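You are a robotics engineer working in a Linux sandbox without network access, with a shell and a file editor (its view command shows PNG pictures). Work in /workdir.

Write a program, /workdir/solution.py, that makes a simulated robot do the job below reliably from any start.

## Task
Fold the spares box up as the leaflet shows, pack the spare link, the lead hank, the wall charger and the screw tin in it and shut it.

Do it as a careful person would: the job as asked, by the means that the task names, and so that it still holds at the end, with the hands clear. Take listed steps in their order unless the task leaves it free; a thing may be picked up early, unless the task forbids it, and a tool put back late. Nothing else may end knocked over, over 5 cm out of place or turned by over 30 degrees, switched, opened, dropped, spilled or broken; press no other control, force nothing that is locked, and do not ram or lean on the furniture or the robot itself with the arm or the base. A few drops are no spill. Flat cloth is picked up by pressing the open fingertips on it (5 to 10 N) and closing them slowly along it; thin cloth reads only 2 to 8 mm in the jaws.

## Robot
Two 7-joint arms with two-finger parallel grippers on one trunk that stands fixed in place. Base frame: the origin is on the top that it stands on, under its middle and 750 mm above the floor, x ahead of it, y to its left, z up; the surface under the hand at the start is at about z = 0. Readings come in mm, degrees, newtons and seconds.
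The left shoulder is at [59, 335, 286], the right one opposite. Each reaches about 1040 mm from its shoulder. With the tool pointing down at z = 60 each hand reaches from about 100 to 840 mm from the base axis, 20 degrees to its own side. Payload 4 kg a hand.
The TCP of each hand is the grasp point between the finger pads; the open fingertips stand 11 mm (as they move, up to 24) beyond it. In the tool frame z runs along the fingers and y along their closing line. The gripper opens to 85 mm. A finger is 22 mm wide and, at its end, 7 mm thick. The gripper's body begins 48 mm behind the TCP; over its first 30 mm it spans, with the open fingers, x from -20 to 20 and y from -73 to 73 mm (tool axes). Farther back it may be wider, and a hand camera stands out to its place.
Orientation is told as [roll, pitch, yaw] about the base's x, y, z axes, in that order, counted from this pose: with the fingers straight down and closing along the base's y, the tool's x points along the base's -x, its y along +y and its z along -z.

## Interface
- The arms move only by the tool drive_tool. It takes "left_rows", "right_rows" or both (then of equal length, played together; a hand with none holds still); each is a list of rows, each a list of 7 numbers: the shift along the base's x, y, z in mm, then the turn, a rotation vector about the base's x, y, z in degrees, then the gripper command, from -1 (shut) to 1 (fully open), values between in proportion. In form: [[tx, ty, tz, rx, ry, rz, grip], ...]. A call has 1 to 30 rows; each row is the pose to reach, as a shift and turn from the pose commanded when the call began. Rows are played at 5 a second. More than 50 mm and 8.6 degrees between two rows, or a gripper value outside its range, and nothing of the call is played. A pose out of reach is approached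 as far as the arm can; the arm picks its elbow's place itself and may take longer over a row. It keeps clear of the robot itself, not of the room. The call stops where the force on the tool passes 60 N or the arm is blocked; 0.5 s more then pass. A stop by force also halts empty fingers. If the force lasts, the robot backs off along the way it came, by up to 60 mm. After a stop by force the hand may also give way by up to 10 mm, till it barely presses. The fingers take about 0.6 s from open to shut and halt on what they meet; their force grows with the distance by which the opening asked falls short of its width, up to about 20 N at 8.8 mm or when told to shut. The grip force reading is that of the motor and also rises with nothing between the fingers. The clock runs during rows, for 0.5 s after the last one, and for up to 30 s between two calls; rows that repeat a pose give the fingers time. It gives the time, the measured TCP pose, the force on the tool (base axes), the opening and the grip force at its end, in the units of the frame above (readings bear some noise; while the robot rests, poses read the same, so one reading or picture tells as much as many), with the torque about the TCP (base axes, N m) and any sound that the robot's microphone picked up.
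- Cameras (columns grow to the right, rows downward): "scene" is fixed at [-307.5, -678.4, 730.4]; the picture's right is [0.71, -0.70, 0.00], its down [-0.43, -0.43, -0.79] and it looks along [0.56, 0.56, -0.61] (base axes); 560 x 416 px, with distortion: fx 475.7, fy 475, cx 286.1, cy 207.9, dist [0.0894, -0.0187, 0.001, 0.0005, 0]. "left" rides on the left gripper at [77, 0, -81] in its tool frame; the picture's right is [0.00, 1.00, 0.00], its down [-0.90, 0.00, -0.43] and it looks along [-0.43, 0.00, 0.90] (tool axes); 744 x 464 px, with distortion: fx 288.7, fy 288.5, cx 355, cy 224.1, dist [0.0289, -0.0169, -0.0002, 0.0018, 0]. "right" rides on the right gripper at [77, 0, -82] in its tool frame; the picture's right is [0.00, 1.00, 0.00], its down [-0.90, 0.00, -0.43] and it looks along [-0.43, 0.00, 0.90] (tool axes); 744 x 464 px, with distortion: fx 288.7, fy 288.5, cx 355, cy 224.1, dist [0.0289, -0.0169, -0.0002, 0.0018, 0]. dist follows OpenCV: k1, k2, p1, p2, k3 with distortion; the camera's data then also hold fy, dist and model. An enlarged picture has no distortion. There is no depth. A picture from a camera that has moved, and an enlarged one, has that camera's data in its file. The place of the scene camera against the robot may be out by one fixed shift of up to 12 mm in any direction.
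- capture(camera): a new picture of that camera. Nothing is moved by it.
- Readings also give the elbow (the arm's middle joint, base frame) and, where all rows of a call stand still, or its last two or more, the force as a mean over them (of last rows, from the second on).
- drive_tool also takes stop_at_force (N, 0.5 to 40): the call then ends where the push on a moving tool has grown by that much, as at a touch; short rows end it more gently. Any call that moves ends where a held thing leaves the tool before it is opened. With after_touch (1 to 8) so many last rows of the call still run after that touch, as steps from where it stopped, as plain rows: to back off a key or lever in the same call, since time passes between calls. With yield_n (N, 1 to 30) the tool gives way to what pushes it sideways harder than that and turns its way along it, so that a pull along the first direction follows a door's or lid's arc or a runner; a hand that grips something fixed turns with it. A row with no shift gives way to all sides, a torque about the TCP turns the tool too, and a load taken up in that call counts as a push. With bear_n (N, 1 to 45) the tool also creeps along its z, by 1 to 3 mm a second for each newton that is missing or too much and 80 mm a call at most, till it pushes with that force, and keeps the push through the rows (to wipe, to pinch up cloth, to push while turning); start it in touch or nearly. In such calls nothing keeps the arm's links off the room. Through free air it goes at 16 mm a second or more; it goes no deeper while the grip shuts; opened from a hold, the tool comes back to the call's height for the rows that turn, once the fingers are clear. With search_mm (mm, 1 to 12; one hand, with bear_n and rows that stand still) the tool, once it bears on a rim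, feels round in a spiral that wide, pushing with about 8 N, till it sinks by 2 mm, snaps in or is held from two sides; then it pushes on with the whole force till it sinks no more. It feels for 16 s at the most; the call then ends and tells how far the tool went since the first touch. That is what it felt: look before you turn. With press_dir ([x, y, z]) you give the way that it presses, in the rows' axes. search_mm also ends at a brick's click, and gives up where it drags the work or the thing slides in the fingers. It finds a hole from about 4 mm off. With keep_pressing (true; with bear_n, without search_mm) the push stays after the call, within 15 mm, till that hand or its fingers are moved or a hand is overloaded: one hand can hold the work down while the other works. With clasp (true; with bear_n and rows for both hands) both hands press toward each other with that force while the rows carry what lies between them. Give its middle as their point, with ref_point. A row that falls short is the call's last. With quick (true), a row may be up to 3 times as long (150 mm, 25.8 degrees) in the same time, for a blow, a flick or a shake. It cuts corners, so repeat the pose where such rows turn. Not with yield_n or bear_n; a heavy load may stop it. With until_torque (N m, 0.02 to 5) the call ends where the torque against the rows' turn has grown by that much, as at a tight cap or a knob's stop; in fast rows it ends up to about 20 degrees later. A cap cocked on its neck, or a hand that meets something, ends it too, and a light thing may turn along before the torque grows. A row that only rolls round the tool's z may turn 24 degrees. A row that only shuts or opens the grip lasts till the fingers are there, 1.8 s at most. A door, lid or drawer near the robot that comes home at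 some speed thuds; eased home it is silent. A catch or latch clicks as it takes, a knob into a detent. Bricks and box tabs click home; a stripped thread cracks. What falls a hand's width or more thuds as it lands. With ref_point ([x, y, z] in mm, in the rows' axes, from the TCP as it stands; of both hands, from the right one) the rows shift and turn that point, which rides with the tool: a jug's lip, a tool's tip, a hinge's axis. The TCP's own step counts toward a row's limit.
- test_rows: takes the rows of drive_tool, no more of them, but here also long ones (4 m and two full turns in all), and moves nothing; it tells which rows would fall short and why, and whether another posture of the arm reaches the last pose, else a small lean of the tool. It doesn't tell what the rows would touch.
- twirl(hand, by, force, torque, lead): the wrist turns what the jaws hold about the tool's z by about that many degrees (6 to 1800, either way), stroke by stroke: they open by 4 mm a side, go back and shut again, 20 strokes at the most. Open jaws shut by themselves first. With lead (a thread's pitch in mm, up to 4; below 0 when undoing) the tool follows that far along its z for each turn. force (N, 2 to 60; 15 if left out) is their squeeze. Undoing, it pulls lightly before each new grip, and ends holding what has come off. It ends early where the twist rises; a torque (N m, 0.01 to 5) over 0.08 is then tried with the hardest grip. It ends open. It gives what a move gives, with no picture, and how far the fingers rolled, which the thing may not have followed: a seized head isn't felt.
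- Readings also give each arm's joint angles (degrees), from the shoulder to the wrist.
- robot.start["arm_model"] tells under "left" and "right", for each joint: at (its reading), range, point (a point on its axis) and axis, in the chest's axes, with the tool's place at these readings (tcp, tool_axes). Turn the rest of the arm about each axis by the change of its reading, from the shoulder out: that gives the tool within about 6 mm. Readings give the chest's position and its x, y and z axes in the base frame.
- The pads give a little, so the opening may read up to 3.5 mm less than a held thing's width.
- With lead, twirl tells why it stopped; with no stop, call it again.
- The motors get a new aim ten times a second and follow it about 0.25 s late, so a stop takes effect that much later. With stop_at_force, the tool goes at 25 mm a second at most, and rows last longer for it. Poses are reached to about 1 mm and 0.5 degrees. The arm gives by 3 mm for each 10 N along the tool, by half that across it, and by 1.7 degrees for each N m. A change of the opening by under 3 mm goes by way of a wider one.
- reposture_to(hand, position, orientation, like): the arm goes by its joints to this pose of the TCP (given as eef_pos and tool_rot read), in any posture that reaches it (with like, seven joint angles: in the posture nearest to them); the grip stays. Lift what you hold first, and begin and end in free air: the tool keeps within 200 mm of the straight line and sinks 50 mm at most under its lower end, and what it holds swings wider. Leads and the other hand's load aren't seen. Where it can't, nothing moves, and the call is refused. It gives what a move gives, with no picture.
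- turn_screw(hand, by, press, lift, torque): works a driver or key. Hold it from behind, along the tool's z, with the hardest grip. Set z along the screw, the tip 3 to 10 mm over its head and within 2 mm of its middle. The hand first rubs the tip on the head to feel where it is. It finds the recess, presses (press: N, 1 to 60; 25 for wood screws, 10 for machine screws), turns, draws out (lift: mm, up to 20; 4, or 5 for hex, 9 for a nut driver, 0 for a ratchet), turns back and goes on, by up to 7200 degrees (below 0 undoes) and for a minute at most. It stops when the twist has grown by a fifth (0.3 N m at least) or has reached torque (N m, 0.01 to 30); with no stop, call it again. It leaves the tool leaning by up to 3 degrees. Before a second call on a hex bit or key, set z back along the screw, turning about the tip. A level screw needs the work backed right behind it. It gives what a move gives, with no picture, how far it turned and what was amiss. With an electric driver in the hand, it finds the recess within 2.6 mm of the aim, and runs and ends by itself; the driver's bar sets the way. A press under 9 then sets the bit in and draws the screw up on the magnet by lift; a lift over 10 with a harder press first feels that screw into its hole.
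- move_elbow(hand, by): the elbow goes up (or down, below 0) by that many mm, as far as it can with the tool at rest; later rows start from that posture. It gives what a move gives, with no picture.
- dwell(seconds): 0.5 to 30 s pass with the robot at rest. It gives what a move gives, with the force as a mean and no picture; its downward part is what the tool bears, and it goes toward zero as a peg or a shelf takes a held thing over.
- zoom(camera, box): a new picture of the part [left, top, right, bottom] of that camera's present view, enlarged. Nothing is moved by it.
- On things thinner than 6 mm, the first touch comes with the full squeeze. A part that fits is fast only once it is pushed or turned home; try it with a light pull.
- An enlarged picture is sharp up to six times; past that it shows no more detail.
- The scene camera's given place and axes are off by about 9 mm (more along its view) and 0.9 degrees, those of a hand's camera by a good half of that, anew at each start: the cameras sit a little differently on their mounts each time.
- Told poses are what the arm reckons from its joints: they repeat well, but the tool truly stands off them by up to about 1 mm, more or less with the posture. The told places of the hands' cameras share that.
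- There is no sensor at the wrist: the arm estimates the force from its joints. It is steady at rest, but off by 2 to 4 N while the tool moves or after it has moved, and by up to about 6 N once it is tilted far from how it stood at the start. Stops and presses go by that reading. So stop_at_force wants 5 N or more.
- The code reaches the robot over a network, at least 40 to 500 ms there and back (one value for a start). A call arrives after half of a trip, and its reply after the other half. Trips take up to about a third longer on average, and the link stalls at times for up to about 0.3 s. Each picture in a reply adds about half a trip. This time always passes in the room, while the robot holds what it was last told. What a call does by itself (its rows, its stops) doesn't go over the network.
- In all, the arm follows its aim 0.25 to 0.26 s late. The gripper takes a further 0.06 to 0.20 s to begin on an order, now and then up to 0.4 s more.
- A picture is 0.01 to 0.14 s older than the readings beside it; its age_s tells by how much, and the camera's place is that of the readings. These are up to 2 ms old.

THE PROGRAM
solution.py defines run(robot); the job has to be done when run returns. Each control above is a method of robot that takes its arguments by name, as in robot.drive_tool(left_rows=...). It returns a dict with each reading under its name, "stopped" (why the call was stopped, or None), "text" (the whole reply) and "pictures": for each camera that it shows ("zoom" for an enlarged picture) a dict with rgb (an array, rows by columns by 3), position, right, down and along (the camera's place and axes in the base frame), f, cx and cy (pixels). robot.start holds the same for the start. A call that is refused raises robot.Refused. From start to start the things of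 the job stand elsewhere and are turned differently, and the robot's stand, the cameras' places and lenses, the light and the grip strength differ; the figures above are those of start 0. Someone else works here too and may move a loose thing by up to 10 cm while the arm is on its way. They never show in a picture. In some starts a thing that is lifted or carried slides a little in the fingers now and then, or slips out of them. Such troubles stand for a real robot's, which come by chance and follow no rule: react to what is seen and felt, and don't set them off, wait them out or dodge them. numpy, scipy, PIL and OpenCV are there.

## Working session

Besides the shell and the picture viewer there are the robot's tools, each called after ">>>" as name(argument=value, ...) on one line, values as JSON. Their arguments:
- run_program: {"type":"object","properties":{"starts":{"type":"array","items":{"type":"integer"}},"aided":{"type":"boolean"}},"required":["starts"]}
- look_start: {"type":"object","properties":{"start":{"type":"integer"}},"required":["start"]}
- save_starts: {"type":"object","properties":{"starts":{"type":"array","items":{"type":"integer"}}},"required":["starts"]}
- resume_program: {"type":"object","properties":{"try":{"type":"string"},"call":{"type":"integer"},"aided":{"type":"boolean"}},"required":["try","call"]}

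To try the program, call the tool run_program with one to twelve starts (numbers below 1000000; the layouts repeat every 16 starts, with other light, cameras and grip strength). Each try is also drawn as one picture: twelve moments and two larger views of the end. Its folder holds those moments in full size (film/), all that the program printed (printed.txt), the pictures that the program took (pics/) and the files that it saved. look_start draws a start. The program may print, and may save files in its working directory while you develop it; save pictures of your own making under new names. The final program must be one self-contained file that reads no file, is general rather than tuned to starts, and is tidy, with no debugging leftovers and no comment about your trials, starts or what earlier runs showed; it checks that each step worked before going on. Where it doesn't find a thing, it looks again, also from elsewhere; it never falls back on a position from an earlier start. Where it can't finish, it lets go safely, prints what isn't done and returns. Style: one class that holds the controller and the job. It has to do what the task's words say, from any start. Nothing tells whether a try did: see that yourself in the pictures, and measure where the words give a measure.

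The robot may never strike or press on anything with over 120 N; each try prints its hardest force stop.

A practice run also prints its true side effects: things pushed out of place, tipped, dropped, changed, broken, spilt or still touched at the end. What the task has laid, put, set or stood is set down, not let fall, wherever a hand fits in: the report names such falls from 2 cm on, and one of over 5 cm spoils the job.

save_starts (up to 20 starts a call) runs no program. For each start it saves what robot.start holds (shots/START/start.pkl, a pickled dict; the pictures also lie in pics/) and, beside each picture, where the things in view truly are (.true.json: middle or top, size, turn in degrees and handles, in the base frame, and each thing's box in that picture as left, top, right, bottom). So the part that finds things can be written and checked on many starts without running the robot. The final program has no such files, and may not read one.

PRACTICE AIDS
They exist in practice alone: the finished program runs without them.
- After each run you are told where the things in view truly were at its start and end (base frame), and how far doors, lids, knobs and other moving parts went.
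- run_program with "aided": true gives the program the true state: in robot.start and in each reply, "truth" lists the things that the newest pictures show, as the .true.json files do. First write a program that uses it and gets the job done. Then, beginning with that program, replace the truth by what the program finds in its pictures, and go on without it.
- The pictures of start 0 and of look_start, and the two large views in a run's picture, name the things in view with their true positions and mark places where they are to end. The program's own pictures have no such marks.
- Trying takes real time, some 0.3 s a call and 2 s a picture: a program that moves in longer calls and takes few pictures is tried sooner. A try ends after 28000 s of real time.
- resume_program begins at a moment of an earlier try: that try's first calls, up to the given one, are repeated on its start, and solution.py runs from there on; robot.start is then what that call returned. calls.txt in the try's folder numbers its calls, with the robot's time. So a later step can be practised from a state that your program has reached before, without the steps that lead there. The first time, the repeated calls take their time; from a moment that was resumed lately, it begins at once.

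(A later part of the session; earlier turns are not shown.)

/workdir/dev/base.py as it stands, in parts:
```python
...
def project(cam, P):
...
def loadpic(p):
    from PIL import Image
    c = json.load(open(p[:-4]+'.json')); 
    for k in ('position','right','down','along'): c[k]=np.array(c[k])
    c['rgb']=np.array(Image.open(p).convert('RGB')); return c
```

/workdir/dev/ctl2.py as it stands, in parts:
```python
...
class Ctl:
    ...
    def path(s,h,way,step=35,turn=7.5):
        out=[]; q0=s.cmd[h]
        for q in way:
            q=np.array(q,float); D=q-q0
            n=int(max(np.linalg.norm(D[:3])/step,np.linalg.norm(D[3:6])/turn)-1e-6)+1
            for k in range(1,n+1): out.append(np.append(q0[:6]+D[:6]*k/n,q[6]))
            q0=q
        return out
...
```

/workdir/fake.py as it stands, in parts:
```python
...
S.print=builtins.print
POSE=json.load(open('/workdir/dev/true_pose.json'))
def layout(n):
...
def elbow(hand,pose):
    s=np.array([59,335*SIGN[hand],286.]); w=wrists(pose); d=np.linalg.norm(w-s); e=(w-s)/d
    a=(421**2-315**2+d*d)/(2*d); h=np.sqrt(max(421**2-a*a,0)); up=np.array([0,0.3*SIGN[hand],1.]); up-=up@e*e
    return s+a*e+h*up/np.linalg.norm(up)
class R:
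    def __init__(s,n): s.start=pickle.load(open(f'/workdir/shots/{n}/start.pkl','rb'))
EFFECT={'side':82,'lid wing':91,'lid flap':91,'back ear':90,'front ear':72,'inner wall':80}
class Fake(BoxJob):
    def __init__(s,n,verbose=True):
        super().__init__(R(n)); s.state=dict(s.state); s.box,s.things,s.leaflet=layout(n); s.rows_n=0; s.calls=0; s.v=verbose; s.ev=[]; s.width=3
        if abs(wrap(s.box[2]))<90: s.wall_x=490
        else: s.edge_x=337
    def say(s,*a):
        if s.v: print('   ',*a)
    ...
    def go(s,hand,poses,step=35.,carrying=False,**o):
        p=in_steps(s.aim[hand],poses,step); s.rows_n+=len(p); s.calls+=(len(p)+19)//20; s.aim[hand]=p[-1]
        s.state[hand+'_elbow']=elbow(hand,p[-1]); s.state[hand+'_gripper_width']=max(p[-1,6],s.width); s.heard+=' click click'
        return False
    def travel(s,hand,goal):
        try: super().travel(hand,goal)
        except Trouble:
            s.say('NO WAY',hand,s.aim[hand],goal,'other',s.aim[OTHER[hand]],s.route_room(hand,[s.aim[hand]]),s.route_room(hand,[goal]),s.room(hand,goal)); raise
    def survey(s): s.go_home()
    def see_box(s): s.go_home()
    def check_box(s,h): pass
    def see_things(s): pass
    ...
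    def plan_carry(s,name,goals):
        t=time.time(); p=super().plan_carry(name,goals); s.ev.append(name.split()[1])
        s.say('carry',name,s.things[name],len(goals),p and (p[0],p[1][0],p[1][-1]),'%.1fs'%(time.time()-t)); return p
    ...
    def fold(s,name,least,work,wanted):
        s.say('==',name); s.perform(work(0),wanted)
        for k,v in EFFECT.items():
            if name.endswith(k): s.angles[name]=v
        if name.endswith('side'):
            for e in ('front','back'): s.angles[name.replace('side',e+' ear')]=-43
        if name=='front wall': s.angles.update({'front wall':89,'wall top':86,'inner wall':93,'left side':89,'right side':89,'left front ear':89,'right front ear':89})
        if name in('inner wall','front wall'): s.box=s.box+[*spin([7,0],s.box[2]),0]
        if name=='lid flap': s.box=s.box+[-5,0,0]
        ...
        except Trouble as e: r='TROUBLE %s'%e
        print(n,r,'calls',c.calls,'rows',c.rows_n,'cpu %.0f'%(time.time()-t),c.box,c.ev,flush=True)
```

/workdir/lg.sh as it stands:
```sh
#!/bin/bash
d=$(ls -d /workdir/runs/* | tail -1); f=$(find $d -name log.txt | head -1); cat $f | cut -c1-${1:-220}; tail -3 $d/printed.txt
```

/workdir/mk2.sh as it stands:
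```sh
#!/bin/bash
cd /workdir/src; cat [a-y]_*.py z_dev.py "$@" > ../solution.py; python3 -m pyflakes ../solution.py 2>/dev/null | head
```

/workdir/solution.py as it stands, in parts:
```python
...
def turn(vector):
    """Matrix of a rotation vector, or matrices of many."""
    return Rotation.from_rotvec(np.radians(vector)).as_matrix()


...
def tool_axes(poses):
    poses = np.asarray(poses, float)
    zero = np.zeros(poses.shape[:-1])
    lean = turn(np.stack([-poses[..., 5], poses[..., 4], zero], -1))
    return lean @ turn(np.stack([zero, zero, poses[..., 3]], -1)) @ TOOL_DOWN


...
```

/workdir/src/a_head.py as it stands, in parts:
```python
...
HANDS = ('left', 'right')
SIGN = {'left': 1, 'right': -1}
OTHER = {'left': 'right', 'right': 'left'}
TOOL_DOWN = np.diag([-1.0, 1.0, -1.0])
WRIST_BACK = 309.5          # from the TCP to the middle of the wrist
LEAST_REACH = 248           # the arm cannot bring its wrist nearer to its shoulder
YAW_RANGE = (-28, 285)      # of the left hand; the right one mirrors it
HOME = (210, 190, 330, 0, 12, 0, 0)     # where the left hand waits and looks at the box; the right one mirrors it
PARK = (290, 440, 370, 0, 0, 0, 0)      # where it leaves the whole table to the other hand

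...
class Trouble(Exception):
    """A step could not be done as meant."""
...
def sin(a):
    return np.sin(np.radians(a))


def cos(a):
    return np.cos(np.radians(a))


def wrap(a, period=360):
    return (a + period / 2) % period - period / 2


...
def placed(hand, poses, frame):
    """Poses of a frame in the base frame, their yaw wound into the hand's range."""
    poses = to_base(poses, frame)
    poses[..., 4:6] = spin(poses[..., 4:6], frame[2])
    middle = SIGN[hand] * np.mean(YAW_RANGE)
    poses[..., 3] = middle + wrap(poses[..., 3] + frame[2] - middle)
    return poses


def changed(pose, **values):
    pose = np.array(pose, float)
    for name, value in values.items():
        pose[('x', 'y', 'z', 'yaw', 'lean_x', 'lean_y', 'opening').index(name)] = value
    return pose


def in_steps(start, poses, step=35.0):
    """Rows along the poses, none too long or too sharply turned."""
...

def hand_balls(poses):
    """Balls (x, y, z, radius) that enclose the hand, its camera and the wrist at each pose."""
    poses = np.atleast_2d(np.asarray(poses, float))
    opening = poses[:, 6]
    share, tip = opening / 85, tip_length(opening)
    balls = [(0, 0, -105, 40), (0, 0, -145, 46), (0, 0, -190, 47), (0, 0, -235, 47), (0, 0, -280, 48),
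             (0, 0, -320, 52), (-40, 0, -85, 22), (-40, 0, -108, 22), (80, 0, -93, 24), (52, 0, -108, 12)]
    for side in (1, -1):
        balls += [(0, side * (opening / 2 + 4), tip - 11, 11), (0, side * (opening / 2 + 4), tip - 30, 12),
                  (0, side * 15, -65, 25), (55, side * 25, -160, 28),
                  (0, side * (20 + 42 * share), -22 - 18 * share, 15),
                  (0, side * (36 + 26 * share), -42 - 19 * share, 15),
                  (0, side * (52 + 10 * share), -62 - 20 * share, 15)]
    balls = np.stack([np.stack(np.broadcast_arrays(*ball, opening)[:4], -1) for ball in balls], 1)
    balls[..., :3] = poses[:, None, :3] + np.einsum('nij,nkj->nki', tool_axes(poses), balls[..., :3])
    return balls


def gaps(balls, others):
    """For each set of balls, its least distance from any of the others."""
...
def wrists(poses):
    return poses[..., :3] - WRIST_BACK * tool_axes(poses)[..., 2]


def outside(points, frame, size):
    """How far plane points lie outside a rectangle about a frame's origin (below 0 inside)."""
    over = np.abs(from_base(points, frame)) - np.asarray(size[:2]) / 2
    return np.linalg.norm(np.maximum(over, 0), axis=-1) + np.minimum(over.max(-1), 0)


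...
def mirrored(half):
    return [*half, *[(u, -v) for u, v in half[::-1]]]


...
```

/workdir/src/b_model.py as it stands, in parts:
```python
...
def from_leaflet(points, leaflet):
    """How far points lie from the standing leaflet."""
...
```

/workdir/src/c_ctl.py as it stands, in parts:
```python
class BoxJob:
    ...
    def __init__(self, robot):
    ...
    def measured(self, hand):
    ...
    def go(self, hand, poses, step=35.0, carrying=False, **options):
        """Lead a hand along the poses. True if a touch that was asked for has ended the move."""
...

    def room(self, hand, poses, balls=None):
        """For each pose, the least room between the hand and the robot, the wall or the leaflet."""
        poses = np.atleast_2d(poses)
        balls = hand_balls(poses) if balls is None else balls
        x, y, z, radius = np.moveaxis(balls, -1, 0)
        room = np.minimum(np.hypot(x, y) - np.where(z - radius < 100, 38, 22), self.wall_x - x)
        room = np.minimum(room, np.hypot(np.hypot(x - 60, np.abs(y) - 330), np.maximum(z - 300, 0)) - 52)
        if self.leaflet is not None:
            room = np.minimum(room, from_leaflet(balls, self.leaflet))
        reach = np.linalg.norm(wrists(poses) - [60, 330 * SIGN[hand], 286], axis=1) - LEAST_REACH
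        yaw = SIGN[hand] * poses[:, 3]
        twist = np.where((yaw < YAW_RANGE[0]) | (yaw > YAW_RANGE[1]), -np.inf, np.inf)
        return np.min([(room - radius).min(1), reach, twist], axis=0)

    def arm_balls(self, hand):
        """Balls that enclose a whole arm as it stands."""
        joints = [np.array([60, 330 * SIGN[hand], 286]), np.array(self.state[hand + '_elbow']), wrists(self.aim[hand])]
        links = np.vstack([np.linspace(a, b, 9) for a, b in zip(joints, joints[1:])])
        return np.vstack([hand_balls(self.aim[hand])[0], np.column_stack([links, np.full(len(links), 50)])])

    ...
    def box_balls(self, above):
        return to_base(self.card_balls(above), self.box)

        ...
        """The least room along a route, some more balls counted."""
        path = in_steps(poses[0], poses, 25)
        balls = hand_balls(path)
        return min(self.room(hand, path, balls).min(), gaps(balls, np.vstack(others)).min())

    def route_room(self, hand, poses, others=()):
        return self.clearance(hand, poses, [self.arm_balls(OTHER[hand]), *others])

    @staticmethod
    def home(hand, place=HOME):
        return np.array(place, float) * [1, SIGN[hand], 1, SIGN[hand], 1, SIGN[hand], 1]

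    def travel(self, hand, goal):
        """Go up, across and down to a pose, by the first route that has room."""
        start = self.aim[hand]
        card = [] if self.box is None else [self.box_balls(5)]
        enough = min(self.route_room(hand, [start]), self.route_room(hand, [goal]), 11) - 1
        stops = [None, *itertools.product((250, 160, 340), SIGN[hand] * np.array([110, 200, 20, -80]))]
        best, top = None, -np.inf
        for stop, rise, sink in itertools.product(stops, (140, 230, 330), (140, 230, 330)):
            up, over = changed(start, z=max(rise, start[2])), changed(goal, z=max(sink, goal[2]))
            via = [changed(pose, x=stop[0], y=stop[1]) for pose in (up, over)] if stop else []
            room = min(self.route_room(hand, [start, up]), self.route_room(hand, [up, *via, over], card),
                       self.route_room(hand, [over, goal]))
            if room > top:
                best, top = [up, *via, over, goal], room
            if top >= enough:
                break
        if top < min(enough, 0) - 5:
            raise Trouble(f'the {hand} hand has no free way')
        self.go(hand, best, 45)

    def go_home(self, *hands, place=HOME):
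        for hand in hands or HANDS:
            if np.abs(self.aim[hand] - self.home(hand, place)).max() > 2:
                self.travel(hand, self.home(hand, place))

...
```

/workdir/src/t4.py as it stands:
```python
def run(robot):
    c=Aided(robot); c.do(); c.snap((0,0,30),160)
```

>>> resume_program(try="058_start0", call=56, aided=true)

```text
start 0: the program ran to its end; ended at 133 s after 1 calls; force stops 0; side effects: spares is still touched; picture: runs/060_start0/film.png
truly, at the start (base frame, mm): spares box middle [169.0, -8.0, 2.0], turned -86.0 degrees; spare link middle [83.0, 185.0, 8.0], turned 21.0 degrees; spares box inside top [171.0, -8.0, 3.0], turned -86.0 degrees; lead hank middle [213.0, 215.0, 11.0], turned -23.0 degrees; wall charger middle [30.0, -215.0, 11.0], turned -66.0 degrees; box leaflet middle [352.0, -424.0, 133.0], turned -91.0 degrees; spares box right lid wing middle [344.0, -103.0, 2.0], turned to 0.0 degrees (shut 90.0, open 0.0); spares box left lid wing middle [331.0, 109.0, 2.0], turned to 0.0 degrees (shut 90.0, open 0.0); spares box right back ear middle [261.0, -118.0, 2.0], turned to 0.0 degrees (shut 90.0, open 0.0); spares box lid flap middle [411.0, 7.0, 2.0], turned to 0.0 degrees (shut 90.0, open 0.0); spares box lid middle [335.0, 3.0, 2.0], turned to -0.0 degrees (shut 90.0, open 0.0); spares box left back ear middle [246.0, 113.0, 2.0], turned to 0.0 degrees (shut 90.0, open 0.0); spares box right side middle [176.0, -123.0, 2.0], turned to 0.0 degrees (shut 90.0, open 0.0); spares box back wall middle [255.0, -2.0, 2.0], turned to -0.0 degrees (shut 90.0, open 0.0); spares box left side middle [162.0, 107.0, 2.0], turned to 0.0 degrees (shut 90.0, open 0.0); spares box right front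 ear middle [90.0, -129.0, 2.0], turned to 0.0 degrees (shut 90.0, open 0.0)
truly, at the end (base frame, mm): spares box middle [212.0, 12.0, 1.0], turned -87.0 degrees; spare link middle [83.0, 185.0, 8.0], turned 21.0 degrees; spares box inside top [214.0, 12.0, 3.0], turned -87.0 degrees; lead hank middle [213.0, 215.0, 11.0], turned -23.0 degrees; wall charger middle [30.0, -215.0, 11.0], turned -66.0 degrees; spares box right side middle [217.0, -104.0, 2.0], turned to 0.4 degrees (shut 90.0, open 0.0); spares box left side middle [208.0, 111.0, 20.0], turned to 81.8 degrees (shut 90.0, open 0.0); spares box right back ear middle [302.0, -100.0, 2.0], turned to 0.4 degrees (shut 90.0, open 0.0); spares box left back ear middle [288.0, 127.0, 18.0], turned to -35.8 degrees (shut 90.0, open 0.0); spares box back wall middle [298.0, 15.0, 1.0], turned to 0.4 degrees (shut 90.0, open 0.0); spares box right front ear middle [131.0, -108.0, 2.0], turned to 0.0 degrees (shut 90.0, open 0.0); spares box left front ear middle [125.0, 121.0, 18.0], turned to -35.8 degrees (shut 90.0, open 0.0); spares box front wall middle [126.0, 8.0, 2.0], turned to 0.1 degrees (shut 90.0, open 0.0); spares box wall top middle [104.0, 7.0, 2.0], turned to -0.0 degrees (shut 90.0, open 0.0); spares box right lid wing middle [385.0, -87.0, 2.0], turned to 0.1 degrees (shut 90.0, open 0.0); spares box left lid wing middle [376.0, 125.0, 2.0], turned to 0.2 degrees (shut 90.0, open 0.0)
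truly, parts that move: spares box right lid wing turns from 90 (shut) to 0 (open) degrees: 0 at the start, 0 to 0.1 on the way, 0.1 at the end; spares box left lid wing turns from 90 (shut) to 0 (open) degrees: 0 at the start, 0 to 0.2 on the way, 0.2 at the end; spares box right back ear turns from 90 (shut) to 0 (open) degrees: 0 at the start, 0 to 0.4 on the way, 0.4 at the end; spares box lid flap turns from 90 (shut) to 0 (open) degrees: 0 at the start, 0 to 0 on the way, 0 at the end; spares box lid turns from 90 (shut) to 0 (open) degrees: -0 at the start, -0.1 to -0 on the way, -0.1 at the end; spares box left back ear turns from 90 (shut) to 0 (open) degrees: 0 at the start, -50.3 to 0.3 on the way, -35.8 at the end; spares box right side turns from 90 (shut) to 0 (open) degrees: 0 at the start, 0 to 0.4 on the way, 0.4 at the end; spares box back wall turns from 90 (shut) to 0 (open) degrees: -0 at the start, -0 to 0.4 on the way, 0.4 at the end
```

```bash
cd /workdir; ./lg.sh 600
```

```text
time: 132.3
left_eef_pos: [232.3, 69.8, 28.2]
left_tool_rot: [-6.2, 16.5, 46.2]
left_wrist_force: [-5.8, 5.3, 50.5]
left_wrist_torque: [0.31, 0.02, 0.07]
left_gripper_width: 0.0
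left_grip_force: 9.8
left_joint angles: [18.7, 37.9, -28.2, 138.6, 6.3, 1.4, 85.9]
left_elbow: [304.9, 253.9, 620.1]
right_eef_pos: [236.8, -98.7, 26.4]
right_tool_rot: [4.3, 0.2, 2.2]
right_wrist_force: [0.0, -2.0, -0.9]
right_wrist_torque: [0.37, 0.11, 0.04]
right_gripper_width: 60.0
right_grip_force: 0.0
right_joint angles: [-132.7, -31.5, -175.9, 138.7, -37.7, 9.1, 175.6]
right_elbow: [196.0, -156.0, 643.9]
right hand out of reach, approached as far as the arm can: row 3 (row 3: joint 3, 7 at its end (1 is at the shoulder); short by 6.0 mm and 1.0 degrees)
right joints allow a turn about the tool's z of: [360.0, 0.0]
chest position: [-0.1, -0.1, 285.8]
chest axes: [[1.0, 0.0, 0.0004], [0.0, 1.0, 0.0001], [-0.0004, -0.0001, 1.0]]
every row is in reach
```

```bash
cd /workdir; cat > dev/arm.py <<'E'
import sys; sys.path.insert(0,'/workdir')
import pickle, numpy as np
from solution import *
print=builtins.print
M=pickle.load(open('/workdir/shots/2/start.pkl','rb'))['arm_model']
LIM=np.array(M['left']['range'])
def fk(hand,q):
    m=M[hand]; R=np.eye(3); t=np.zeros(3); ax=[];pt=[]
    for a,p,d in zip(np.array(m['axis']),np.array(m['point']),np.array(q)-m['at']):
        ax.append(R@a); pt.append(R@p+t+[0,0,286]); B=turn(a*d); t=t+R@(p-B@p); R=R@B
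    return R@m['tcp']+t+[0,0,286], R@np.array(m['tool_axes']).T, np.array(ax), np.array(pt)
def track(hand,q,poses,w=np.ones(7)):
    q=np.array(q,float); out=[]
    for pose in poses:
        for _ in range(4):
            p,R,ax,pt=fk(hand,q)
            e=np.r_[(pose[:3]-p)/1000,Rotation.from_matrix(tool_axes(pose)@R.T).as_rotvec()]
            J=np.vstack([np.cross(ax,p-pt).T/1000,ax.T]); ww=w.copy()
            for _ in range(3):
                dq=np.degrees(ww*(J.T@np.linalg.solve((J*ww)@J.T+1e-5*np.eye(6),e)))
                bad=(q+dq<LIM[:,0])|(q+dq>LIM[:,1])
                if not bad.any(): break
                ww[bad]=0
            q=np.clip(q+dq,LIM[:,0],LIM[:,1])
        out.append((q.copy(),np.linalg.norm(fk(hand,q)[0]-pose[:3])))
    return out
if __name__=='__main__':
    for hand,q,p0,seq in (('left',[-7.7,18.8,-45.6,83.3,13.4,83.3,142.1],[432.5,157.7,341.8,0,0,0,0],[([210,190,330,0,12,0,0],[-18.7,-8.7,-43.4,108.7,-10.5,88.7,157.6]),([230,110,310,180,0,0,0],[-61.5,-41.5,-60.2,108.0,-35.3,94.8,5.5]),([230,60,310,270,0,0,0],[-61.5,-41.2,-68.5,102.1,-37.6,94.5,-94.3]),([210,190,330,0,12,0,0],[-10.8,-7.4,-37.3,108.7,-9.7,88.4,155.5])]),
        ('right',[-49.3,20.4,-83.3,98.8,20.6,79.4,142.6],[385.5,-250.8,330,0,0,0,0],[([210,-190,330,0,12,0,0],[-69.5,15.2,-116.7,108.6,4.7,86.4,130.4]),([230,-110,310,-180,0,0,0],[-85.5,3.0,-135.8,108.2,2.2,74.0,-51.0]),([230,-60,310,-270,0,0,0],[-84.3,-4.2,-135.2,102.7,-3.0,74.2,-139.9])])):
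        p0=np.array(p0,float)
        for p1,obs in seq:
            p1=np.array(p1,float); r=track(hand,q,np.linspace(p0,p1,30))[-1]; print(hand,r[0],np.array(obs),round(r[1],1)); q=obs; p0=p1
E
python3 dev/arm.py
```

```text
left [-19.6  -8.7 -43.9 108.8 -10.7  88.6 158. ] [-18.7  -8.7 -43.4 108.7 -10.5  88.7 157.6] 0.0
left [-63.1 -43.5 -58.9 108.  -36.4  96.6   8. ] [-61.5 -41.5 -60.2 108.  -35.3  94.8   5.5] 0.0
left [-75.9 -61.6 -49.7 102.6 -48.7 116.8 -70.7] [-61.5 -41.2 -68.5 102.1 -37.6  94.5 -94.3] 0.0
left [-10.   -7.7 -36.4 109.   -9.7  88.2 155.6] [-10.8  -7.4 -37.3 108.7  -9.7  88.4 155.5] 0.0
right [ -68.9   15.1 -116.   108.6    4.6   86.3  130.6] [ -69.5   15.2 -116.7  108.6    4.7   86.4  130.4] 0.0
right [ -93.6    2.9 -143.3  108.4    1.8   73.9  -50.3] [ -85.5    3.  -135.8  108.2    2.2   74.   -51. ] 0.0
right [ -85.    -4.3 -135.7  102.7   -3.1   74.2 -140. ] [ -84.3   -4.2 -135.2  102.7   -3.    74.2 -139.9] 0.0
```

```bash
cd /workdir; python3 - <<'E'
p='src/a_head.py'; s=open(p).read()
s=s.replace("""WRIST_BACK = 309.5          # from the TCP to the middle of the wrist
""","""SHOULDER = np.array([60.0, 330.0, 286.0])   # the left one; the right arm mirrors the left in all
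UPPER_ARM, FOREARM = 421.0, 314.5
WRIST_BACK = 309.5          # from the TCP to the middle of the wrist
JOINT_LIMITS = np.array([175, 126, 175, 180, 175, 117, 175])
""")
s=s.replace("YAW_RANGE = (-28, 285)      # of the left hand; the right one mirrors it","YAW_RANGE = (20, 335)       # of the left hand, counted from the way that its arm points")
s=s.replace("PARK = (290, 440, 370, 0, 0, 0, 0) ","PARK = (290, 440, 370, 65, 0, 0, 0)")
s=s.replace("""    middle = SIGN[hand] * np.mean(YAW_RANGE)
""","""    middle = SIGN[hand] * (np.mean(YAW_RANGE) - 55)
""")
s=s.replace('''def outside(points''','''def arm_line(hand, poses):
    """From the shoulder to the wrist, for the right arm mirrored."""
    return wrists(poses) * [1, SIGN[hand], 1] - SHOULDER


def posture(hand, pose):
    """Joint angles for a pose that keep the elbow up, a little outward, and no joint near its end."""
    line = arm_line(hand, pose)
    span = np.linalg.norm(line)
    bend = np.degrees(np.arccos(np.clip((span ** 2 - UPPER_ARM ** 2 - FOREARM ** 2) / (2 * UPPER_ARM * FOREARM), -1, 1)))
    slope = np.degrees(np.arccos(line[2] / span) - np.arctan2(FOREARM * sin(bend), UPPER_ARM + FOREARM * cos(bend)))
    upright = turn([0, 0, np.degrees(np.arctan2(line[1], line[0]))]) @ turn([0, slope, 0])
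    tool = tool_axes(pose * [1, 1, 1, SIGN[hand], 1, SIGN[hand], 1]) @ turn([0, 0, 180])
    options = []
    for swivel in (4, 10, 16, 22, 30, 40):
        upper = turn(-swivel * line / span) @ upright
        shoulder = Rotation.from_matrix(upper).as_euler('ZYZ', degrees=True) * [-1, 1, 1]
        wrist = Rotation.from_matrix((upper @ turn([0, bend, 0])).T @ tool).as_euler('ZYZ', degrees=True)
        for wrist in (wrist, wrap(wrist * [1, -1, 1] + [180, 0, 180])):
            joints = np.array([*shoulder, bend, *wrist])
            margin = min((JOINT_LIMITS - np.abs(joints)).min(), 30)
            options.append((margin - 0.5 * abs(swivel - 16) - 0.15 * abs(joints[4]), joints))
    return max(options, key=lambda option: option[0])[1]


def outside(points''')
open(p,'w').write(s)
p='src/c_ctl.py'; s=open(p).read()
s=s.replace("""        reach = np.linalg.norm(wrists(poses) - [60, 330 * SIGN[hand], 286], axis=1) - LEAST_REACH
        yaw = SIGN[hand] * poses[:, 3]
""","""        line = arm_line(hand, poses)
        reach = np.linalg.norm(line, axis=1) - LEAST_REACH
        yaw = SIGN[hand] * poses[:, 3] - np.degrees(np.arctan2(line[:, 1], line[:, 0]))
""")
s=s.replace("joints = [np.array([60, 330 * SIGN[hand], 286]), np.array","joints = [SHOULDER * [1, SIGN[hand], 1], np.array")
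s=s.replace("""        self.go(hand, best, 45)
""","""        self.go(hand, best[:-1], 45)
        self.settle(hand)
        self.go(hand, best[-1:], 45)

    def settle(self, hand):
        \"\"\"The elbow wanders as the hand moves; bring it back, with the tool in free air.\"\"\"
        aim = self.aim[hand]
        joints = posture(hand, aim)
        if (np.abs(joints - self.state[hand + '_joint angles']) > (25, 15, 25, 15, 50, 50, 50)).any():
            orientation = Rotation.from_matrix(tool_axes(aim) @ TOOL_DOWN).as_euler('xyz', degrees=True)
            try:
                self.state = self.robot.reposture_to(hand=hand, position=aim[:3].tolist(),
                                                     orientation=orientation.tolist(), like=joints.tolist())
            except self.robot.Refused:
                pass
""")
open(p,'w').write(s)
p='fake.py'; s=open(p).read()
s=s.replace("POSE=json","from dev.arm import fk,track,LIM\nPOSE=json")
s=s.replace("""        p=in_steps(s.aim[hand],poses,step); s.rows_n+=len(p); s.calls+=(len(p)+19)//20; s.aim[hand]=p[-1]
        s.state[hand+'_elbow']=elbow(hand,p[-1]);""","""        p=in_steps(s.aim[hand],poses,step); s.rows_n+=len(p); s.calls+=(len(p)+19)//20; s.aim[hand]=p[-1]
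        tr=track(hand,s.state[hand+'_joint angles'],p); q=tr[-1][0]; s.state[hand+'_joint angles']=q
        o=links(OTHER[hand],s.state[OTHER[hand]+'_joint angles'])
        for (qq,err),pose in zip(tr,p):
            L=links(hand,qq); m=np.minimum(qq-LIM[:,0],LIM[:,1]-qq); m[3]+=10
            for k,v in (('err',-err),('lim',m.min()),('post',np.hypot(L[:,0],L[:,1]).min()),('arms',np.linalg.norm(L[:,None]-o,axis=2).min()),('elbow z',L[9,2]),('j2',qq[1])):
                if v<s.worst.get(k,(1e9,))[0]: s.worst[k]=(round(v),s.stepname,hand,pose.round(),qq.round())
        s.state[hand+'_elbow']=links(hand,q)[9];""")
s=s.replace("class R:\n","""def links(hand,q):
    pt=fk(hand,q)[3]; return np.vstack([np.linspace(pt[1],pt[3],10),np.linspace(pt[3],pt[5],9)[1:]])
class R:
    Refused=KeyError
    def reposture_to(s,hand,position,orientation,like):
        c=s.c; q=track(hand,like,[c.aim[hand]]*2)[-1][0]; q0=np.array(c.state[hand+'_joint angles'])
        dev=max(np.linalg.norm(fk(hand,q0+(q-q0)*t)[0]-position) for t in (.25,.5,.75))
        c.say('   settle',hand,c.aim[hand],q0,'->',q,'dev %.0f'%dev); c.nset+=1
        if -dev<c.worst.get('dev',(1e9,))[0]: c.worst['dev']=(round(-dev),c.stepname,hand,c.aim[hand].round(),q0.round(),q.round())
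        c.state[hand+'_joint angles']=q; c.state[hand+'_elbow']=links(hand,q)[9]; return c.state
""")
s=s.replace("s.ev=[]; s.width=3","s.ev=[]; s.width=3; s.robot.c=s; s.worst={}; s.stepname=''; s.nset=0")
s=s.replace("s.say('==',name);","s.say('==',name); s.stepname=name;")
s=s.replace("t=time.time(); p=super().plan_carry(name,goals);","t=time.time(); s.stepname=name; p=super().plan_carry(name,goals);")
s=s.replace("c.box,c.ev,flush=True)","c.box,c.ev,'settles',c.nset,flush=True)\n        for k,v in c.worst.items():\n            if v[0]<dict(err=-1,lim=5,post=100,arms=125,dev=-25,j2=3).get(k,520): print('      ',k,*v,flush=True)")
s=s.replace("def survey(s): s.go_home()","def survey(s):\n        for h in HANDS: s.settle(h)\n        s.go_home()")
open(p,'w').write(s)
E
./mk2.sh t4.py; export OMP_NUM_THREADS=1; (python3 fake.py 0 1 2 > /tmp/a.txt &  python3 fake.py 12 5 13 > /tmp/b.txt; wait); cat /tmp/a.txt /tmp/b.txt
```

```text
Traceback (most recent call last):
  File "/workdir/fake.py", line 88, in <module>
    try: c.do(); r='ok'
         ~~~~^^
  File "/workdir/solution.py", line 958, in do
    self.survey()
    ~~~~~~~~~~~^^
  File "/workdir/fake.py", line 60, in survey
    s.go_home()
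    ~~~~~~~~~^^
  File "/workdir/solution.py", line 424, in go_home
    self.travel(hand, self.home(hand, place))
    ~~~~~~~~~~~^^^^^^^^^^^^^^^^^^^^^^^^^^^^^^
  File "/workdir/fake.py", line 55, in travel
    try: super().travel(hand,goal)
         ~~~~~~~~~~~~~~^^^^^^^^^^^
  File "/workdir/solution.py", line 405, in travel
    self.go(hand, best[:-1], 45)
                  ~~~~^^^^^
TypeError: 'NoneType' object is not subscriptable
Traceback (most recent call last):
  File "/workdir/fake.py", line 88, in <module>
    try: c.do(); r='ok'
         ~~~~^^
  File "/workdir/solution.py", line 958, in do
    self.survey()
    ~~~~~~~~~~~^^
  File "/workdir/fake.py", line 60, in survey
    s.go_home()
    ~~~~~~~~~^^
  File "/workdir/solution.py", line 424, in go_home
    self.travel(hand, self.home(hand, place))
    ~~~~~~~~~~~^^^^^^^^^^^^^^^^^^^^^^^^^^^^^^
  File "/workdir/fake.py", line 55, in travel
    try: super().travel(hand,goal)
         ~~~~~~~~~~~~~~^^^^^^^^^^^
  File "/workdir/solution.py", line 405, in travel
    self.go(hand, best[:-1], 45)
                  ~~~~^^^^^
TypeError: 'NoneType' object is not subscriptable
```

```bash
cd /workdir; python3 - <<'E'
p='src/c_ctl.py'; s=open(p).read()
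s=s.replace("twist = np.where((yaw < YAW_RANGE[0]) | (yaw > YAW_RANGE[1]), -np.inf, np.inf)","twist = np.minimum(yaw - YAW_RANGE[0], YAW_RANGE[1] - yaw)")
open(p,'w').write(s)
p='src/a_head.py'; s=open(p).read()
s=s.replace("YAW_RANGE = (20, 335) ","YAW_RANGE = (12, 343) ")
open(p,'w').write(s)
E
./mk2.sh t4.py; export OMP_NUM_THREADS=1; (python3 fake.py 0 1 2 > /tmp/a.txt &  python3 fake.py 12 5 13 > /tmp/b.txt; wait); cat /tmp/a.txt /tmp/b.txt
```

```text
0 ok calls 278 rows 1794 cpu 21 [185.  38.   0.] ['drag', 'move', 'move', 'link', 'hank', 'charger', 'tin', 'move'] settles 70
       err -315 front wall right [ 166.  -60.   76. -270.    0.  -14.    0.] [-106.   24. -175.  143.  -82.  -14.  -64.]
       lim 0 front wall right [ 166.  -60.   76. -270.    0.  -14.    0.] [-106.   24. -175.  143.  -82.  -14.  -64.]
       post 6 spare link right [  95.  151.  157. -145.    1.    0.   35.] [ -67.  -40. -129.   91.  -35.   66.  -18.]
       arms 111 lid flap left [395.  58. 140. 270.   5.   0.  60.] [-102.  -61.  -92.   98.  -60.   89.  -72.]
       elbow z 469 right front ear right [ 210. -190.  330.    0.   12.    0.    0.] [  -9.   65. -139.  109.   33.  113.   50.]
       j2 -61 lid flap left [395.  58. 140. 270.   5.   0.  60.] [-102.  -61.  -92.   98.  -60.   89.  -72.]
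       dev -427 lead hank right [213. 215. 140. -23.   0.   0.  49.] [ -85.  -50. -133.   73.  -36.   71.  109.] [ 63.  45. -22.  74.  17.  64.  71.]
1 ok calls 299 rows 2001 cpu 22 [185.  75.  -8.] ['move', 'move', 'move', 'link', 'hank', 'charger', 'tin', 'move'] settles 74
       dev -542 lead hank right [254. 259. 140.  26.   0.   0.  49.] [ -94.  -55. -139.   58.  -34.   77.  155.] [ 63.  52. -20.  59.  16.  72. 125.]
       err -81 left front ear right [233.  13. 140.  37.   7.  -9.   0.] [ -97.  -16. -155.  115.  -20.   48.  169.]
       lim 0 wall charger left [112. -30. 186. 117.   0.   0.  50.] [ -98.  -16. -175.  112.   -2.   52.  -13.]
       post 6 spare link right [ 57. 152. 140.  17.   0.   0.  35.] [ -70.  -37. -144.   93.  -25.   58.  131.]
       arms 103 lid flap left [395. 115. 140. 270.   5.   0.  60.] [-105.  -59.  -91.  105.  -57.   86.  -63.]
       elbow z 465 lid left [210. 190. 330.   0.  12.   0.   0.] [  -8.   65. -140.  109.   33.  114.   49.]
       j2 -60 lid left [400.  85. 140. 262.   5.  -1.  60.] [-104.  -60.  -92.  100.  -58.   88.  -61.]
2 ok calls 288 rows 1973 cpu 20 [185.  38.   0.] ['drag', 'move', 'move', 'link', 'hank', 'charger', 'tin', 'move'] settles 73
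       lim 0 screw tin right [ 188.  -83.  250. -144.    8.   -6.   51.] [-129.   -0. -175.  119.  -12.   63.   -4.]
       post 5 spare link left [ 208. -163.  156.  163.    1.    0.   35.] [ -77.  -50. -117.   84.  -46.   75.  -19.]
       arms 63 inner wall left [346.  63. 140. 270.   5.  -0.  60.] [-95. -55. -94. 106. -56.  82. -74.]
       elbow z 438 front wall left [216. 184. 315.  22.  11.   1.   0.] [  -5.   69. -142.  111.   36.  116.   22.]
       j2 -58 lid flap left [367.  58. 140. 270.   5.   0.  60.] [-98. -58. -93. 103. -58.  86. -73.]
       dev -394 spare link left [ 208. -195.  140.  178.    0.    0.   35.] [ -77.  -55. -115.   78.  -49.   77.  -36.] [ 61.  43. -23.  79.  18.  62. -85.]
12 TROUBLE no hand can carry the wall charger calls 245 rows 1635 cpu 20 [155.  28.   0.] ['hank', 'move', 'move', 'link', 'hank', 'charger'] settles 63
       err -315 front wall right [ 166.  -60.   76. -270.    0.  -14.    0.] [-106.   24. -175.  143.  -82.  -14.  -64.]
       lim 0 front wall right [ 166.  -60.   76. -270.    0.  -14.    0.] [-106.   24. -175.  143.  -82.  -14.  -64.]
       post 11 spare link right [ 160.  154.  170. -153.    2.    0.   35.] [ -73.  -44. -122.   87.  -40.   73.  -16.]
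       arms 111 lid flap left [395.  58. 140. 270.   5.   0.  60.] [-102.  -61.  -92.   98.  -60.   89.  -72.]
       elbow z 469 right front ear right [ 210. -190.  330.    0.   12.    0.    0.] [  -9.   65. -139.  109.   33.  113.   50.]
       j2 -61 lid flap left [395.  58. 140. 270.   5.   0.  60.] [-102.  -61.  -92.   98.  -60.   89.  -72.]
       dev -414 spare link right [ 150.  220.  140. -182.    0.    0.   35.] [ -73.  -55. -118.   75.  -48.   77.  -48.] [ 69.  44. -22.  76.  17.  63. -95.]
5 ok calls 296 rows 1875 cpu 22 [185.  38.   0.] ['hank', 'move', 'move', 'link', 'hank', 'charger', 'tin', 'move'] settles 72
       dev -419 screw tin left [ 208. -211.  140.  100.    0.    0.   51.] [ -81.  -52. -125.   75.  -43.   74.   37.] [ 63.  45. -22.  75.  17.  64.  -7.]
       err -315 front wall right [ 166.  -60.   76. -270.    0.  -14.    0.] [-106.   24. -175.  143.  -82.  -14.  -64.]
       lim 0 front wall right [ 166.  -60.   76. -270.    0.  -14.    0.] [-106.   24. -175.  143.  -82.  -14.  -64.]
       post 7 screw tin left [ 208. -211.  140.  100.    0.    0.   51.] [ -81.  -52. -125.   75.  -43.   74.   37.]
       arms 111 lid flap left [395.  58. 140. 270.   5.   0.  60.] [-102.  -61.  -92.   98.  -60.   89.  -72.]
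       elbow z 469 right front ear right [ 210. -190.  330.    0.   12.    0.    0.] [  -9.   65. -139.  109.   33.  113.   50.]
       j2 -61 lid flap left [395.  58. 140. 270.   5.   0.  60.] [-102.  -61.  -92.   98.  -60.   89.  -72.]
13 ok calls 314 rows 2004 cpu 22 [185.  38.   0.] ['link', 'hank', 'move', 'move', 'link', 'hank', 'charger', 'tin', 'move'] settles 77
       dev -535 screw tin left [ 169. -275.  140.  218.    0.    0.   51.] [ -78.  -63. -113.   60.  -55.   86.  -87.] [  71.   51.  -20.   60.   16.   71. -127.]
       err -315 front wall right [ 166.  -60.   76. -270.    0.  -14.    0.] [-106.   24. -175.  143.  -82.  -14.  -64.]
       lim 0 front wall right [ 166.  -60.   76. -270.    0.  -14.    0.] [-106.   24. -175.  143.  -82.  -14.  -64.]
       post 8 screw tin left [ 177. -182.  178.  174.    2.    0.   51.] [ -75.  -49. -117.   79.  -45.   80.  -35.]
       arms 111 lid flap left [395.  58. 140. 270.   5.   0.  60.] [-102.  -61.  -92.   98.  -60.   89.  -72.]
       elbow z 469 right front ear right [ 210. -190.  330.    0.   12.    0.    0.] [  -9.   65. -139.  109.   33.  113.   50.]
       j2 -63 screw tin left [ 169. -275.  140.  218.    0.    0.   51.] [ -78.  -63. -113.   60.  -55.   86.  -87.]
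```

```bash
cd /workdir; python3 - <<'E'
p='src/a_head.py'; s=open(p).read()
s=s.replace('''def hand_balls(poses):
    """Balls (x, y, z, radius) that enclose the hand, its camera and the wrist at each pose."""
    poses = np.atleast_2d(np.asarray(poses, float))
    opening = poses[:, 6]
''','''def hand_balls(poses, axes=None):
    """Balls (x, y, z, radius) that enclose the hand, its camera and the wrist at each pose."""
    poses = np.atleast_2d(np.asarray(poses, float))
    axes = tool_axes(poses) if axes is None else axes
    opening = poses[:, 6]
''').replace("np.einsum('nij,nkj->nki', tool_axes(poses), balls[..., :3])","np.einsum('nij,nkj->nki', axes, balls[..., :3])")
s=s.replace('''def outside(points''','''def swing_balls(hand, start, goal, joints):
    """Balls that enclose hand and forearm while the joints go from one pose's angles to another's."""
    joints = np.linspace(*joints, 24)
    mirror = np.array([1, SIGN[hand], 1])
    upper = Rotation.from_euler('ZYZ', joints[:, :3] * [-1, 1, 1], degrees=True)
    fore = upper * Rotation.from_euler('Y', joints[:, 3:4], degrees=True)
    axes = (fore * Rotation.from_euler('ZYZ', joints[:, 4:] + [0, 0, 180], degrees=True)).as_matrix() * np.outer(mirror, mirror)
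    elbow = (SHOULDER + upper.apply([0, 0, UPPER_ARM])) * mirror
    wrist = elbow + fore.apply([0, 0, FOREARM]) * mirror
    poses = np.linspace(start, goal, len(joints))
    tcp = wrist + WRIST_BACK * axes[:, :, 2]
    error = np.linspace(start[:3] - tcp[0], goal[:3] - tcp[-1], len(joints))     # the links are a little offset
    poses[:, :3] = tcp + error
    forearm = np.linspace(elbow, wrist + error, 7, axis=1)
    return np.concatenate([hand_balls(poses, axes), np.insert(forearm, 3, 46, axis=2)], axis=1)


def outside(points''')
open(p,'w').write(s)
p='src/c_ctl.py'; s=open(p).read()
a=s.index("    def room(self"); b=s.index("    def arm_balls")
s=s[:a]+'''    def free_room(self, balls):
        """For each set of balls, its least distance from the robot's stand, the wall or the leaflet."""
        x, y, z, radius = np.moveaxis(balls, -1, 0)
        room = np.minimum(np.hypot(x, y) - np.where(z - radius < 100, 38, 22), self.wall_x - x)
        room = np.minimum(room, np.hypot(np.hypot(x - SHOULDER[0], np.abs(y) - SHOULDER[1]), np.maximum(z - 300, 0)) - 52)
        if self.leaflet is not None:
            room = np.minimum(room, from_leaflet(balls, self.leaflet))
        return (room - radius).min(-1)

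    def room(self, hand, poses, balls=None):
        """For each pose, the least room round the hand or before the end of the arm's range."""
        poses = np.atleast_2d(poses)
        line = arm_line(hand, poses)
        yaw = SIGN[hand] * poses[:, 3] - np.degrees(np.arctan2(line[:, 1], line[:, 0]))
        return np.min([self.free_room(hand_balls(poses) if balls is None else balls),
                       np.linalg.norm(line, axis=1) - LEAST_REACH, yaw - YAW_RANGE[0], YAW_RANGE[1] - yaw], axis=0)

'''+s[b:]
a=s.index("    def route_room"); b=s.index("    @staticmethod\n    def home")
s=s[:a]+s[b:]
a=s.index("    def travel"); b=s.index("    def go_home")
s=s[:a]+'''    def routes(self, hand, start, goal):
        """Routes by the joints between two poses in free air, those with room first."""
        others = np.vstack([self.arm_balls(OTHER[hand]), *([] if self.box is None else [self.box_balls(5)])])

        def least_room(balls):
            return min(self.free_room(balls).min(), gaps(balls, others).min())

        enough = min(least_room(hand_balls([start, goal])), 16) - 3
        stops = [None, *itertools.product((250, 170, 330), SIGN[hand] * np.array([110, 200, 20, -80]))]
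        tight = []
        for stop, rise, sink in itertools.product(stops, (0, 240, 340), (0, 240, 340)):
            up, over = changed(start, z=max(rise, start[2])), changed(goal, z=max(sink, goal[2]))
            poses = [start, up, *([changed(pose, x=stop[0], y=stop[1]) for pose in (up, over)] if stop else []), over, goal]
            poses = [start] + [pose for last, pose in zip(poses, poses[1:]) if np.abs(pose - last)[:6].max() > 1]
            joints = [self.state[hand + '_joint angles']] + [posture(hand, pose) for pose in poses[1:]]
            room = min((least_room(swing_balls(hand, *poses[k:k + 2], joints[k:k + 2])) for k in range(len(poses) - 1)), default=enough)
            if room >= enough:
                yield poses[1:]
            elif room > min(enough, 0) - 5:
                tight.append((room, poses[1:]))
        yield from (poses for _, poses in sorted(tight, key=lambda route: -route[0]))

    def travel(self, hand, goal):
        """Go straight up, across by the joints, so that the elbow keeps its place, and straight down."""
        if self.aim[hand][2] < TRAVEL_Z - 1:
            up = changed(self.aim[hand], z=TRAVEL_Z)
            self.go(hand, [up, changed(up, opening=goal[6])], 45)
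        over = changed(goal, z=max(goal[2], TRAVEL_Z))
        for _ in range(4):
            for route in itertools.islice(self.routes(hand, self.aim[hand], over), 6):
                if not route or self.swing(hand, route[0]):
                    break
            else:
                raise Trouble(f'the {hand} hand has no free way')
            if all(self.swing(hand, pose) for pose in route[1:]):
                return np.abs(self.aim[hand] - goal).max() > 0.1 and self.go(hand, [over, goal], 45)
        raise Trouble(f'the {hand} hand has no free way')

    def swing(self, hand, pose):
        """Go to a pose by the joints. False if the robot will not."""
        orientation = Rotation.from_matrix(tool_axes(pose) @ TOOL_DOWN).as_euler('xyz', degrees=True)
        try:
            self.state = self.robot.reposture_to(hand=hand, position=pose[:3].tolist(), orientation=orientation.tolist(),
                                                 like=posture(hand, pose).tolist())
        except self.robot.Refused:
            return False
        self.aim[hand] = changed(pose, opening=self.aim[hand][6])
        if self.state['stopped']:
            self.aim = {each: self.measured(each) for each in HANDS}
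            raise Trouble(self.state['stopped'])
        return True

'''+s[b:]
open(p,'w').write(s)
p='src/a_head.py'; s=open(p).read()
s=s.replace("PARK = (","TRAVEL_Z = 140\nPARK = (")
open(p,'w').write(s)
p='fake.py'; s=open(p).read()
a=s.index("    def reposture_to"); b=s.index("    def __init__(s,n): s.start")
s=s[:a]+'''    def reposture_to(s,hand,position,orientation,like):
        c=s.c; q=track(hand,like,[c.target]*2)[-1][0]; q0=np.array(c.state[hand+'_joint angles']); c.nset+=1; c.calls+=1
        path=np.array([fk(hand,q0+(q-q0)*t)[0] for t in np.linspace(0,1,12)]); a,b=path[0],path[-1]
        t=np.clip((path-a)@(b-a)/max((b-a)@(b-a),1),0,1); dev=np.linalg.norm(path-a-t[:,None]*(b-a),axis=1).max(); sink=min(a[2],b[2])-path[:,2].min()
        o=links(OTHER[hand],c.state[OTHER[hand]+'_joint angles']); arms=min(np.linalg.norm(links(hand,q0+(q-q0)*t)[:,None]-o,axis=2).min() for t in np.linspace(0,1,8))
        for k,v in (('dev',-dev),('sink',-sink),('arms',arms),('lim',np.minimum(q-LIM[:,0],LIM[:,1]-q)[[0,1,2,4,5,6]].min())):
            if v<c.worst.get(k,(1e9,))[0]: c.worst[k]=(round(v),c.stepname,hand,c.aim[hand].round(),c.target.round(),q0.round(),q.round())
        c.state[hand+'_joint angles']=q; c.state[hand+'_elbow']=links(hand,q)[9]; c.state['stopped']=None; return c.state
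'''+s[b:]
s=s.replace("s.say('NO WAY',hand,s.aim[hand],goal,'other',s.aim[OTHER[hand]],s.route_room(hand,[s.aim[hand]]),s.route_room(hand,[goal]),s.room(hand,goal)); raise","s.say('NO WAY',hand,s.aim[hand],goal,'other',s.aim[OTHER[hand]],s.room(hand,goal)); raise\n    def swing(s,hand,pose): s.target=pose; return super().swing(hand,pose)")
s=s.replace("        for h in HANDS: s.settle(h)\n","").replace("dev=-25","dev=-110,sink=-30")
open(p,'w').write(s)
E
./mk2.sh t4.py; export OMP_NUM_THREADS=1; (python3 fake.py 0 1 2 > /tmp/a.txt &  python3 fake.py 12 5 13 > /tmp/b.txt; wait); cat /tmp/a.txt /tmp/b.txt
```

```text
0 TROUBLE the left hand has no free way calls 212 rows 797 cpu 19 [155.  28.   0.] ['drag', 'move', 'move', 'link', 'hank', 'charger'] settles 64
       dev -114 lead hank right [ 210. -190.  330.   -0.   12.   -0.    0.] [213. 215. 140. -23.   0.   0.  49.] [ -85.   10. -124.  109.    1.   86.  139.] [ 63.  45. -22.  74.  17.  64.  71.]
       arms 120 left front ear left [149.  75.  45.   0.   9.  -6.  36.] [ 37.  38. -38. 129.  30.  32.  82.]
       err -20 front wall right [ 166.  -60.   56. -270.    0.  -14.    0.] [  49.   25.  -15.  142.   -2.    1. -150.]
       post 96 inner wall left [98. 63. 21. 90. -5. -0. 60.] [ 70.  35. -23. 139.  68.  19. -66.]
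1 ok calls 292 rows 985 cpu 22 [185.  75.  -8.] ['move', 'move', 'move', 'link', 'hank', 'charger', 'tin', 'move'] settles 96
       dev -192 wall charger left [290. 440. 370.  65.   0.   0.   0.] [  68. -147.  240.  130.    0.    0.   50.] [-149.   11. -131.  101.    8.   86.  132.] [ 70.  29. -30.  85.  15.  70. -52.]
       arms 114 left front ear left [148. 120.  43.  -8.  13. -11.  36.] [ 32.  39. -38. 131.  28.  36.  96.]
       lim 0 lid right [ 107.   19.   67. -188.   -8.  -15.    0.] [  96.   26.    9.  139.   79.    4. -175.]
       post 81 spare link right [  9. 217. 140.  17.   0.   0.  35.] [ 83.  43. -23.  78.  17.  62.  89.]
       elbow z 501 lead hank right [254. 259.  29.  26.   0.   0.   0.] [ 64.  60. -18.  65.  18.  59. 123.]
2 ok calls 266 rows 1032 cpu 20 [185.  38.   0.] ['drag', 'move', 'move', 'link', 'hank', 'charger', 'tin', 'move'] settles 76
       dev -235 screw tin right [ 290. -440.  370.  -65.    0.   -0.    0.] [  94.  241.  140. -216.   16.  -12.   51.] [-149.   11. -131.  101.    8.   86.  132.] [  63.   42.  -24.   85.   -3.   47. -114.]
       arms 120 right back ear left [149.  75.  45.   0.   9.  -6.  36.] [ 37.  38. -38. 129.  30.  32.  82.]
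       lim 1 inner wall left [297.  63.  38. 270. -14.   0.  60.] [  69.   33.   14.  132.   27.   10. -174.]
       post 76 lead hank left [ 79. -84.  77.  60.   0.   0.   0.] [ 89.  33.   2. 111.  -2.  36.  35.]
12 TROUBLE no hand can carry the wall charger calls 231 rows 840 cpu 20 [155.  28.   0.] ['hank', 'move', 'move', 'link', 'hank', 'charger'] settles 71
       dev -115 spare link right [ 210. -190.  330.   -0.   12.   -0.    0.] [ 150.  220.  140. -182.    0.    0.   35.] [ -85.   10. -124.  109.    1.   86.  139.] [ 69.  44. -22.  76.  17.  63. -95.]
       arms 120 left front ear left [149.  75.  45.   0.   9.  -6.  36.] [ 37.  38. -38. 129.  30.  32.  82.]
       err -20 front wall right [ 166.  -60.   56. -270.    0.  -14.    0.] [  49.   25.  -15.  142.   -2.    1. -150.]
       post 96 inner wall left [98. 63. 21. 90. -5.  0. 60.] [ 70.  35. -23. 139.  68.  19. -66.]
       elbow z 499 lead hank right [300. 240.  28.   0.   0.   0.  44.] [ 58.  60. -21.  65.  21.  59. 100.]
5 TROUBLE the left hand has no free way calls 231 rows 833 cpu 21 [155.  28.   0.] ['hank', 'move', 'move', 'link', 'hank', 'charger'] settles 71
       arms 120 left front ear left [149.  75.  45.   0.   9.  -6.  36.] [ 37.  38. -38. 129.  30.  32.  82.]
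       err -20 front wall right [ 166.  -60.   56. -270.    0.  -14.    0.] [  49.   25.  -15.  142.   -2.    1. -150.]
       post 75 spare link right [ 17. 155. 140. -31.   0.   0.  35.] [ 79.  37. -26.  92.  19.  56.  38.]
13 ok calls 292 rows 1031 cpu 22 [185.  38.   0.] ['link', 'hank', 'move', 'move', 'link', 'hank', 'charger', 'tin', 'move'] settles 84
       dev -146 screw tin left [210. 190. 330.   0.  12.   0.   0.] [ 169. -275.  240.  218.    0.    0.   51.] [ -85.   10. -124.  109.    1.   86.  139.] [  72.   47.  -20.   49.   15.   86. -125.]
       arms 120 left front ear left [149.  75.  45.   0.   9.  -6.  36.] [ 37.  38. -38. 129.  30.  32.  82.]
       err -20 front wall right [ 166.  -60.   56. -270.    0.  -14.    0.] [  49.   25.  -15.  142.   -2.    1. -150.]
       post 70 wall charger left [  -1. -185.  140.   71.    0.    0.   50.] [ 82.  40. -24.  85.  18.  59.  -2.]
       elbow z 504 screw tin left [ 169. -275.   28.  218.    0.    0.   51.] [  71.   59.  -18.   66.   19.   58. -129.]
```

```bash
cd /workdir; cat > /tmp/t.py <<'E'
import sys; sys.path.insert(0,'/workdir/dev')
from base import *
ims=[]
for n in (0,1,2,5,9,12):
    c=loadpic(f'/workdir/shots/{n}/pics/000_scene.png'); im=c['rgb'].copy()
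    for x,col in ((0,(255,0,0)),(-80,(0,255,0))):
        uv=project(c,[[x,0,z] for z in range(0,700,50)])
        for p in uv: cv2.circle(im,tuple(int(v) for v in p),2,col,-1)
    ims.append(cv2.resize(im,(560,416)))
cv2.imwrite('/tmp/o.png',np.vstack([np.hstack(ims[:3]),np.hstack(ims[3:])])[...,::-1])
E
python3 /tmp/t.py
```

```text
(no output)
```

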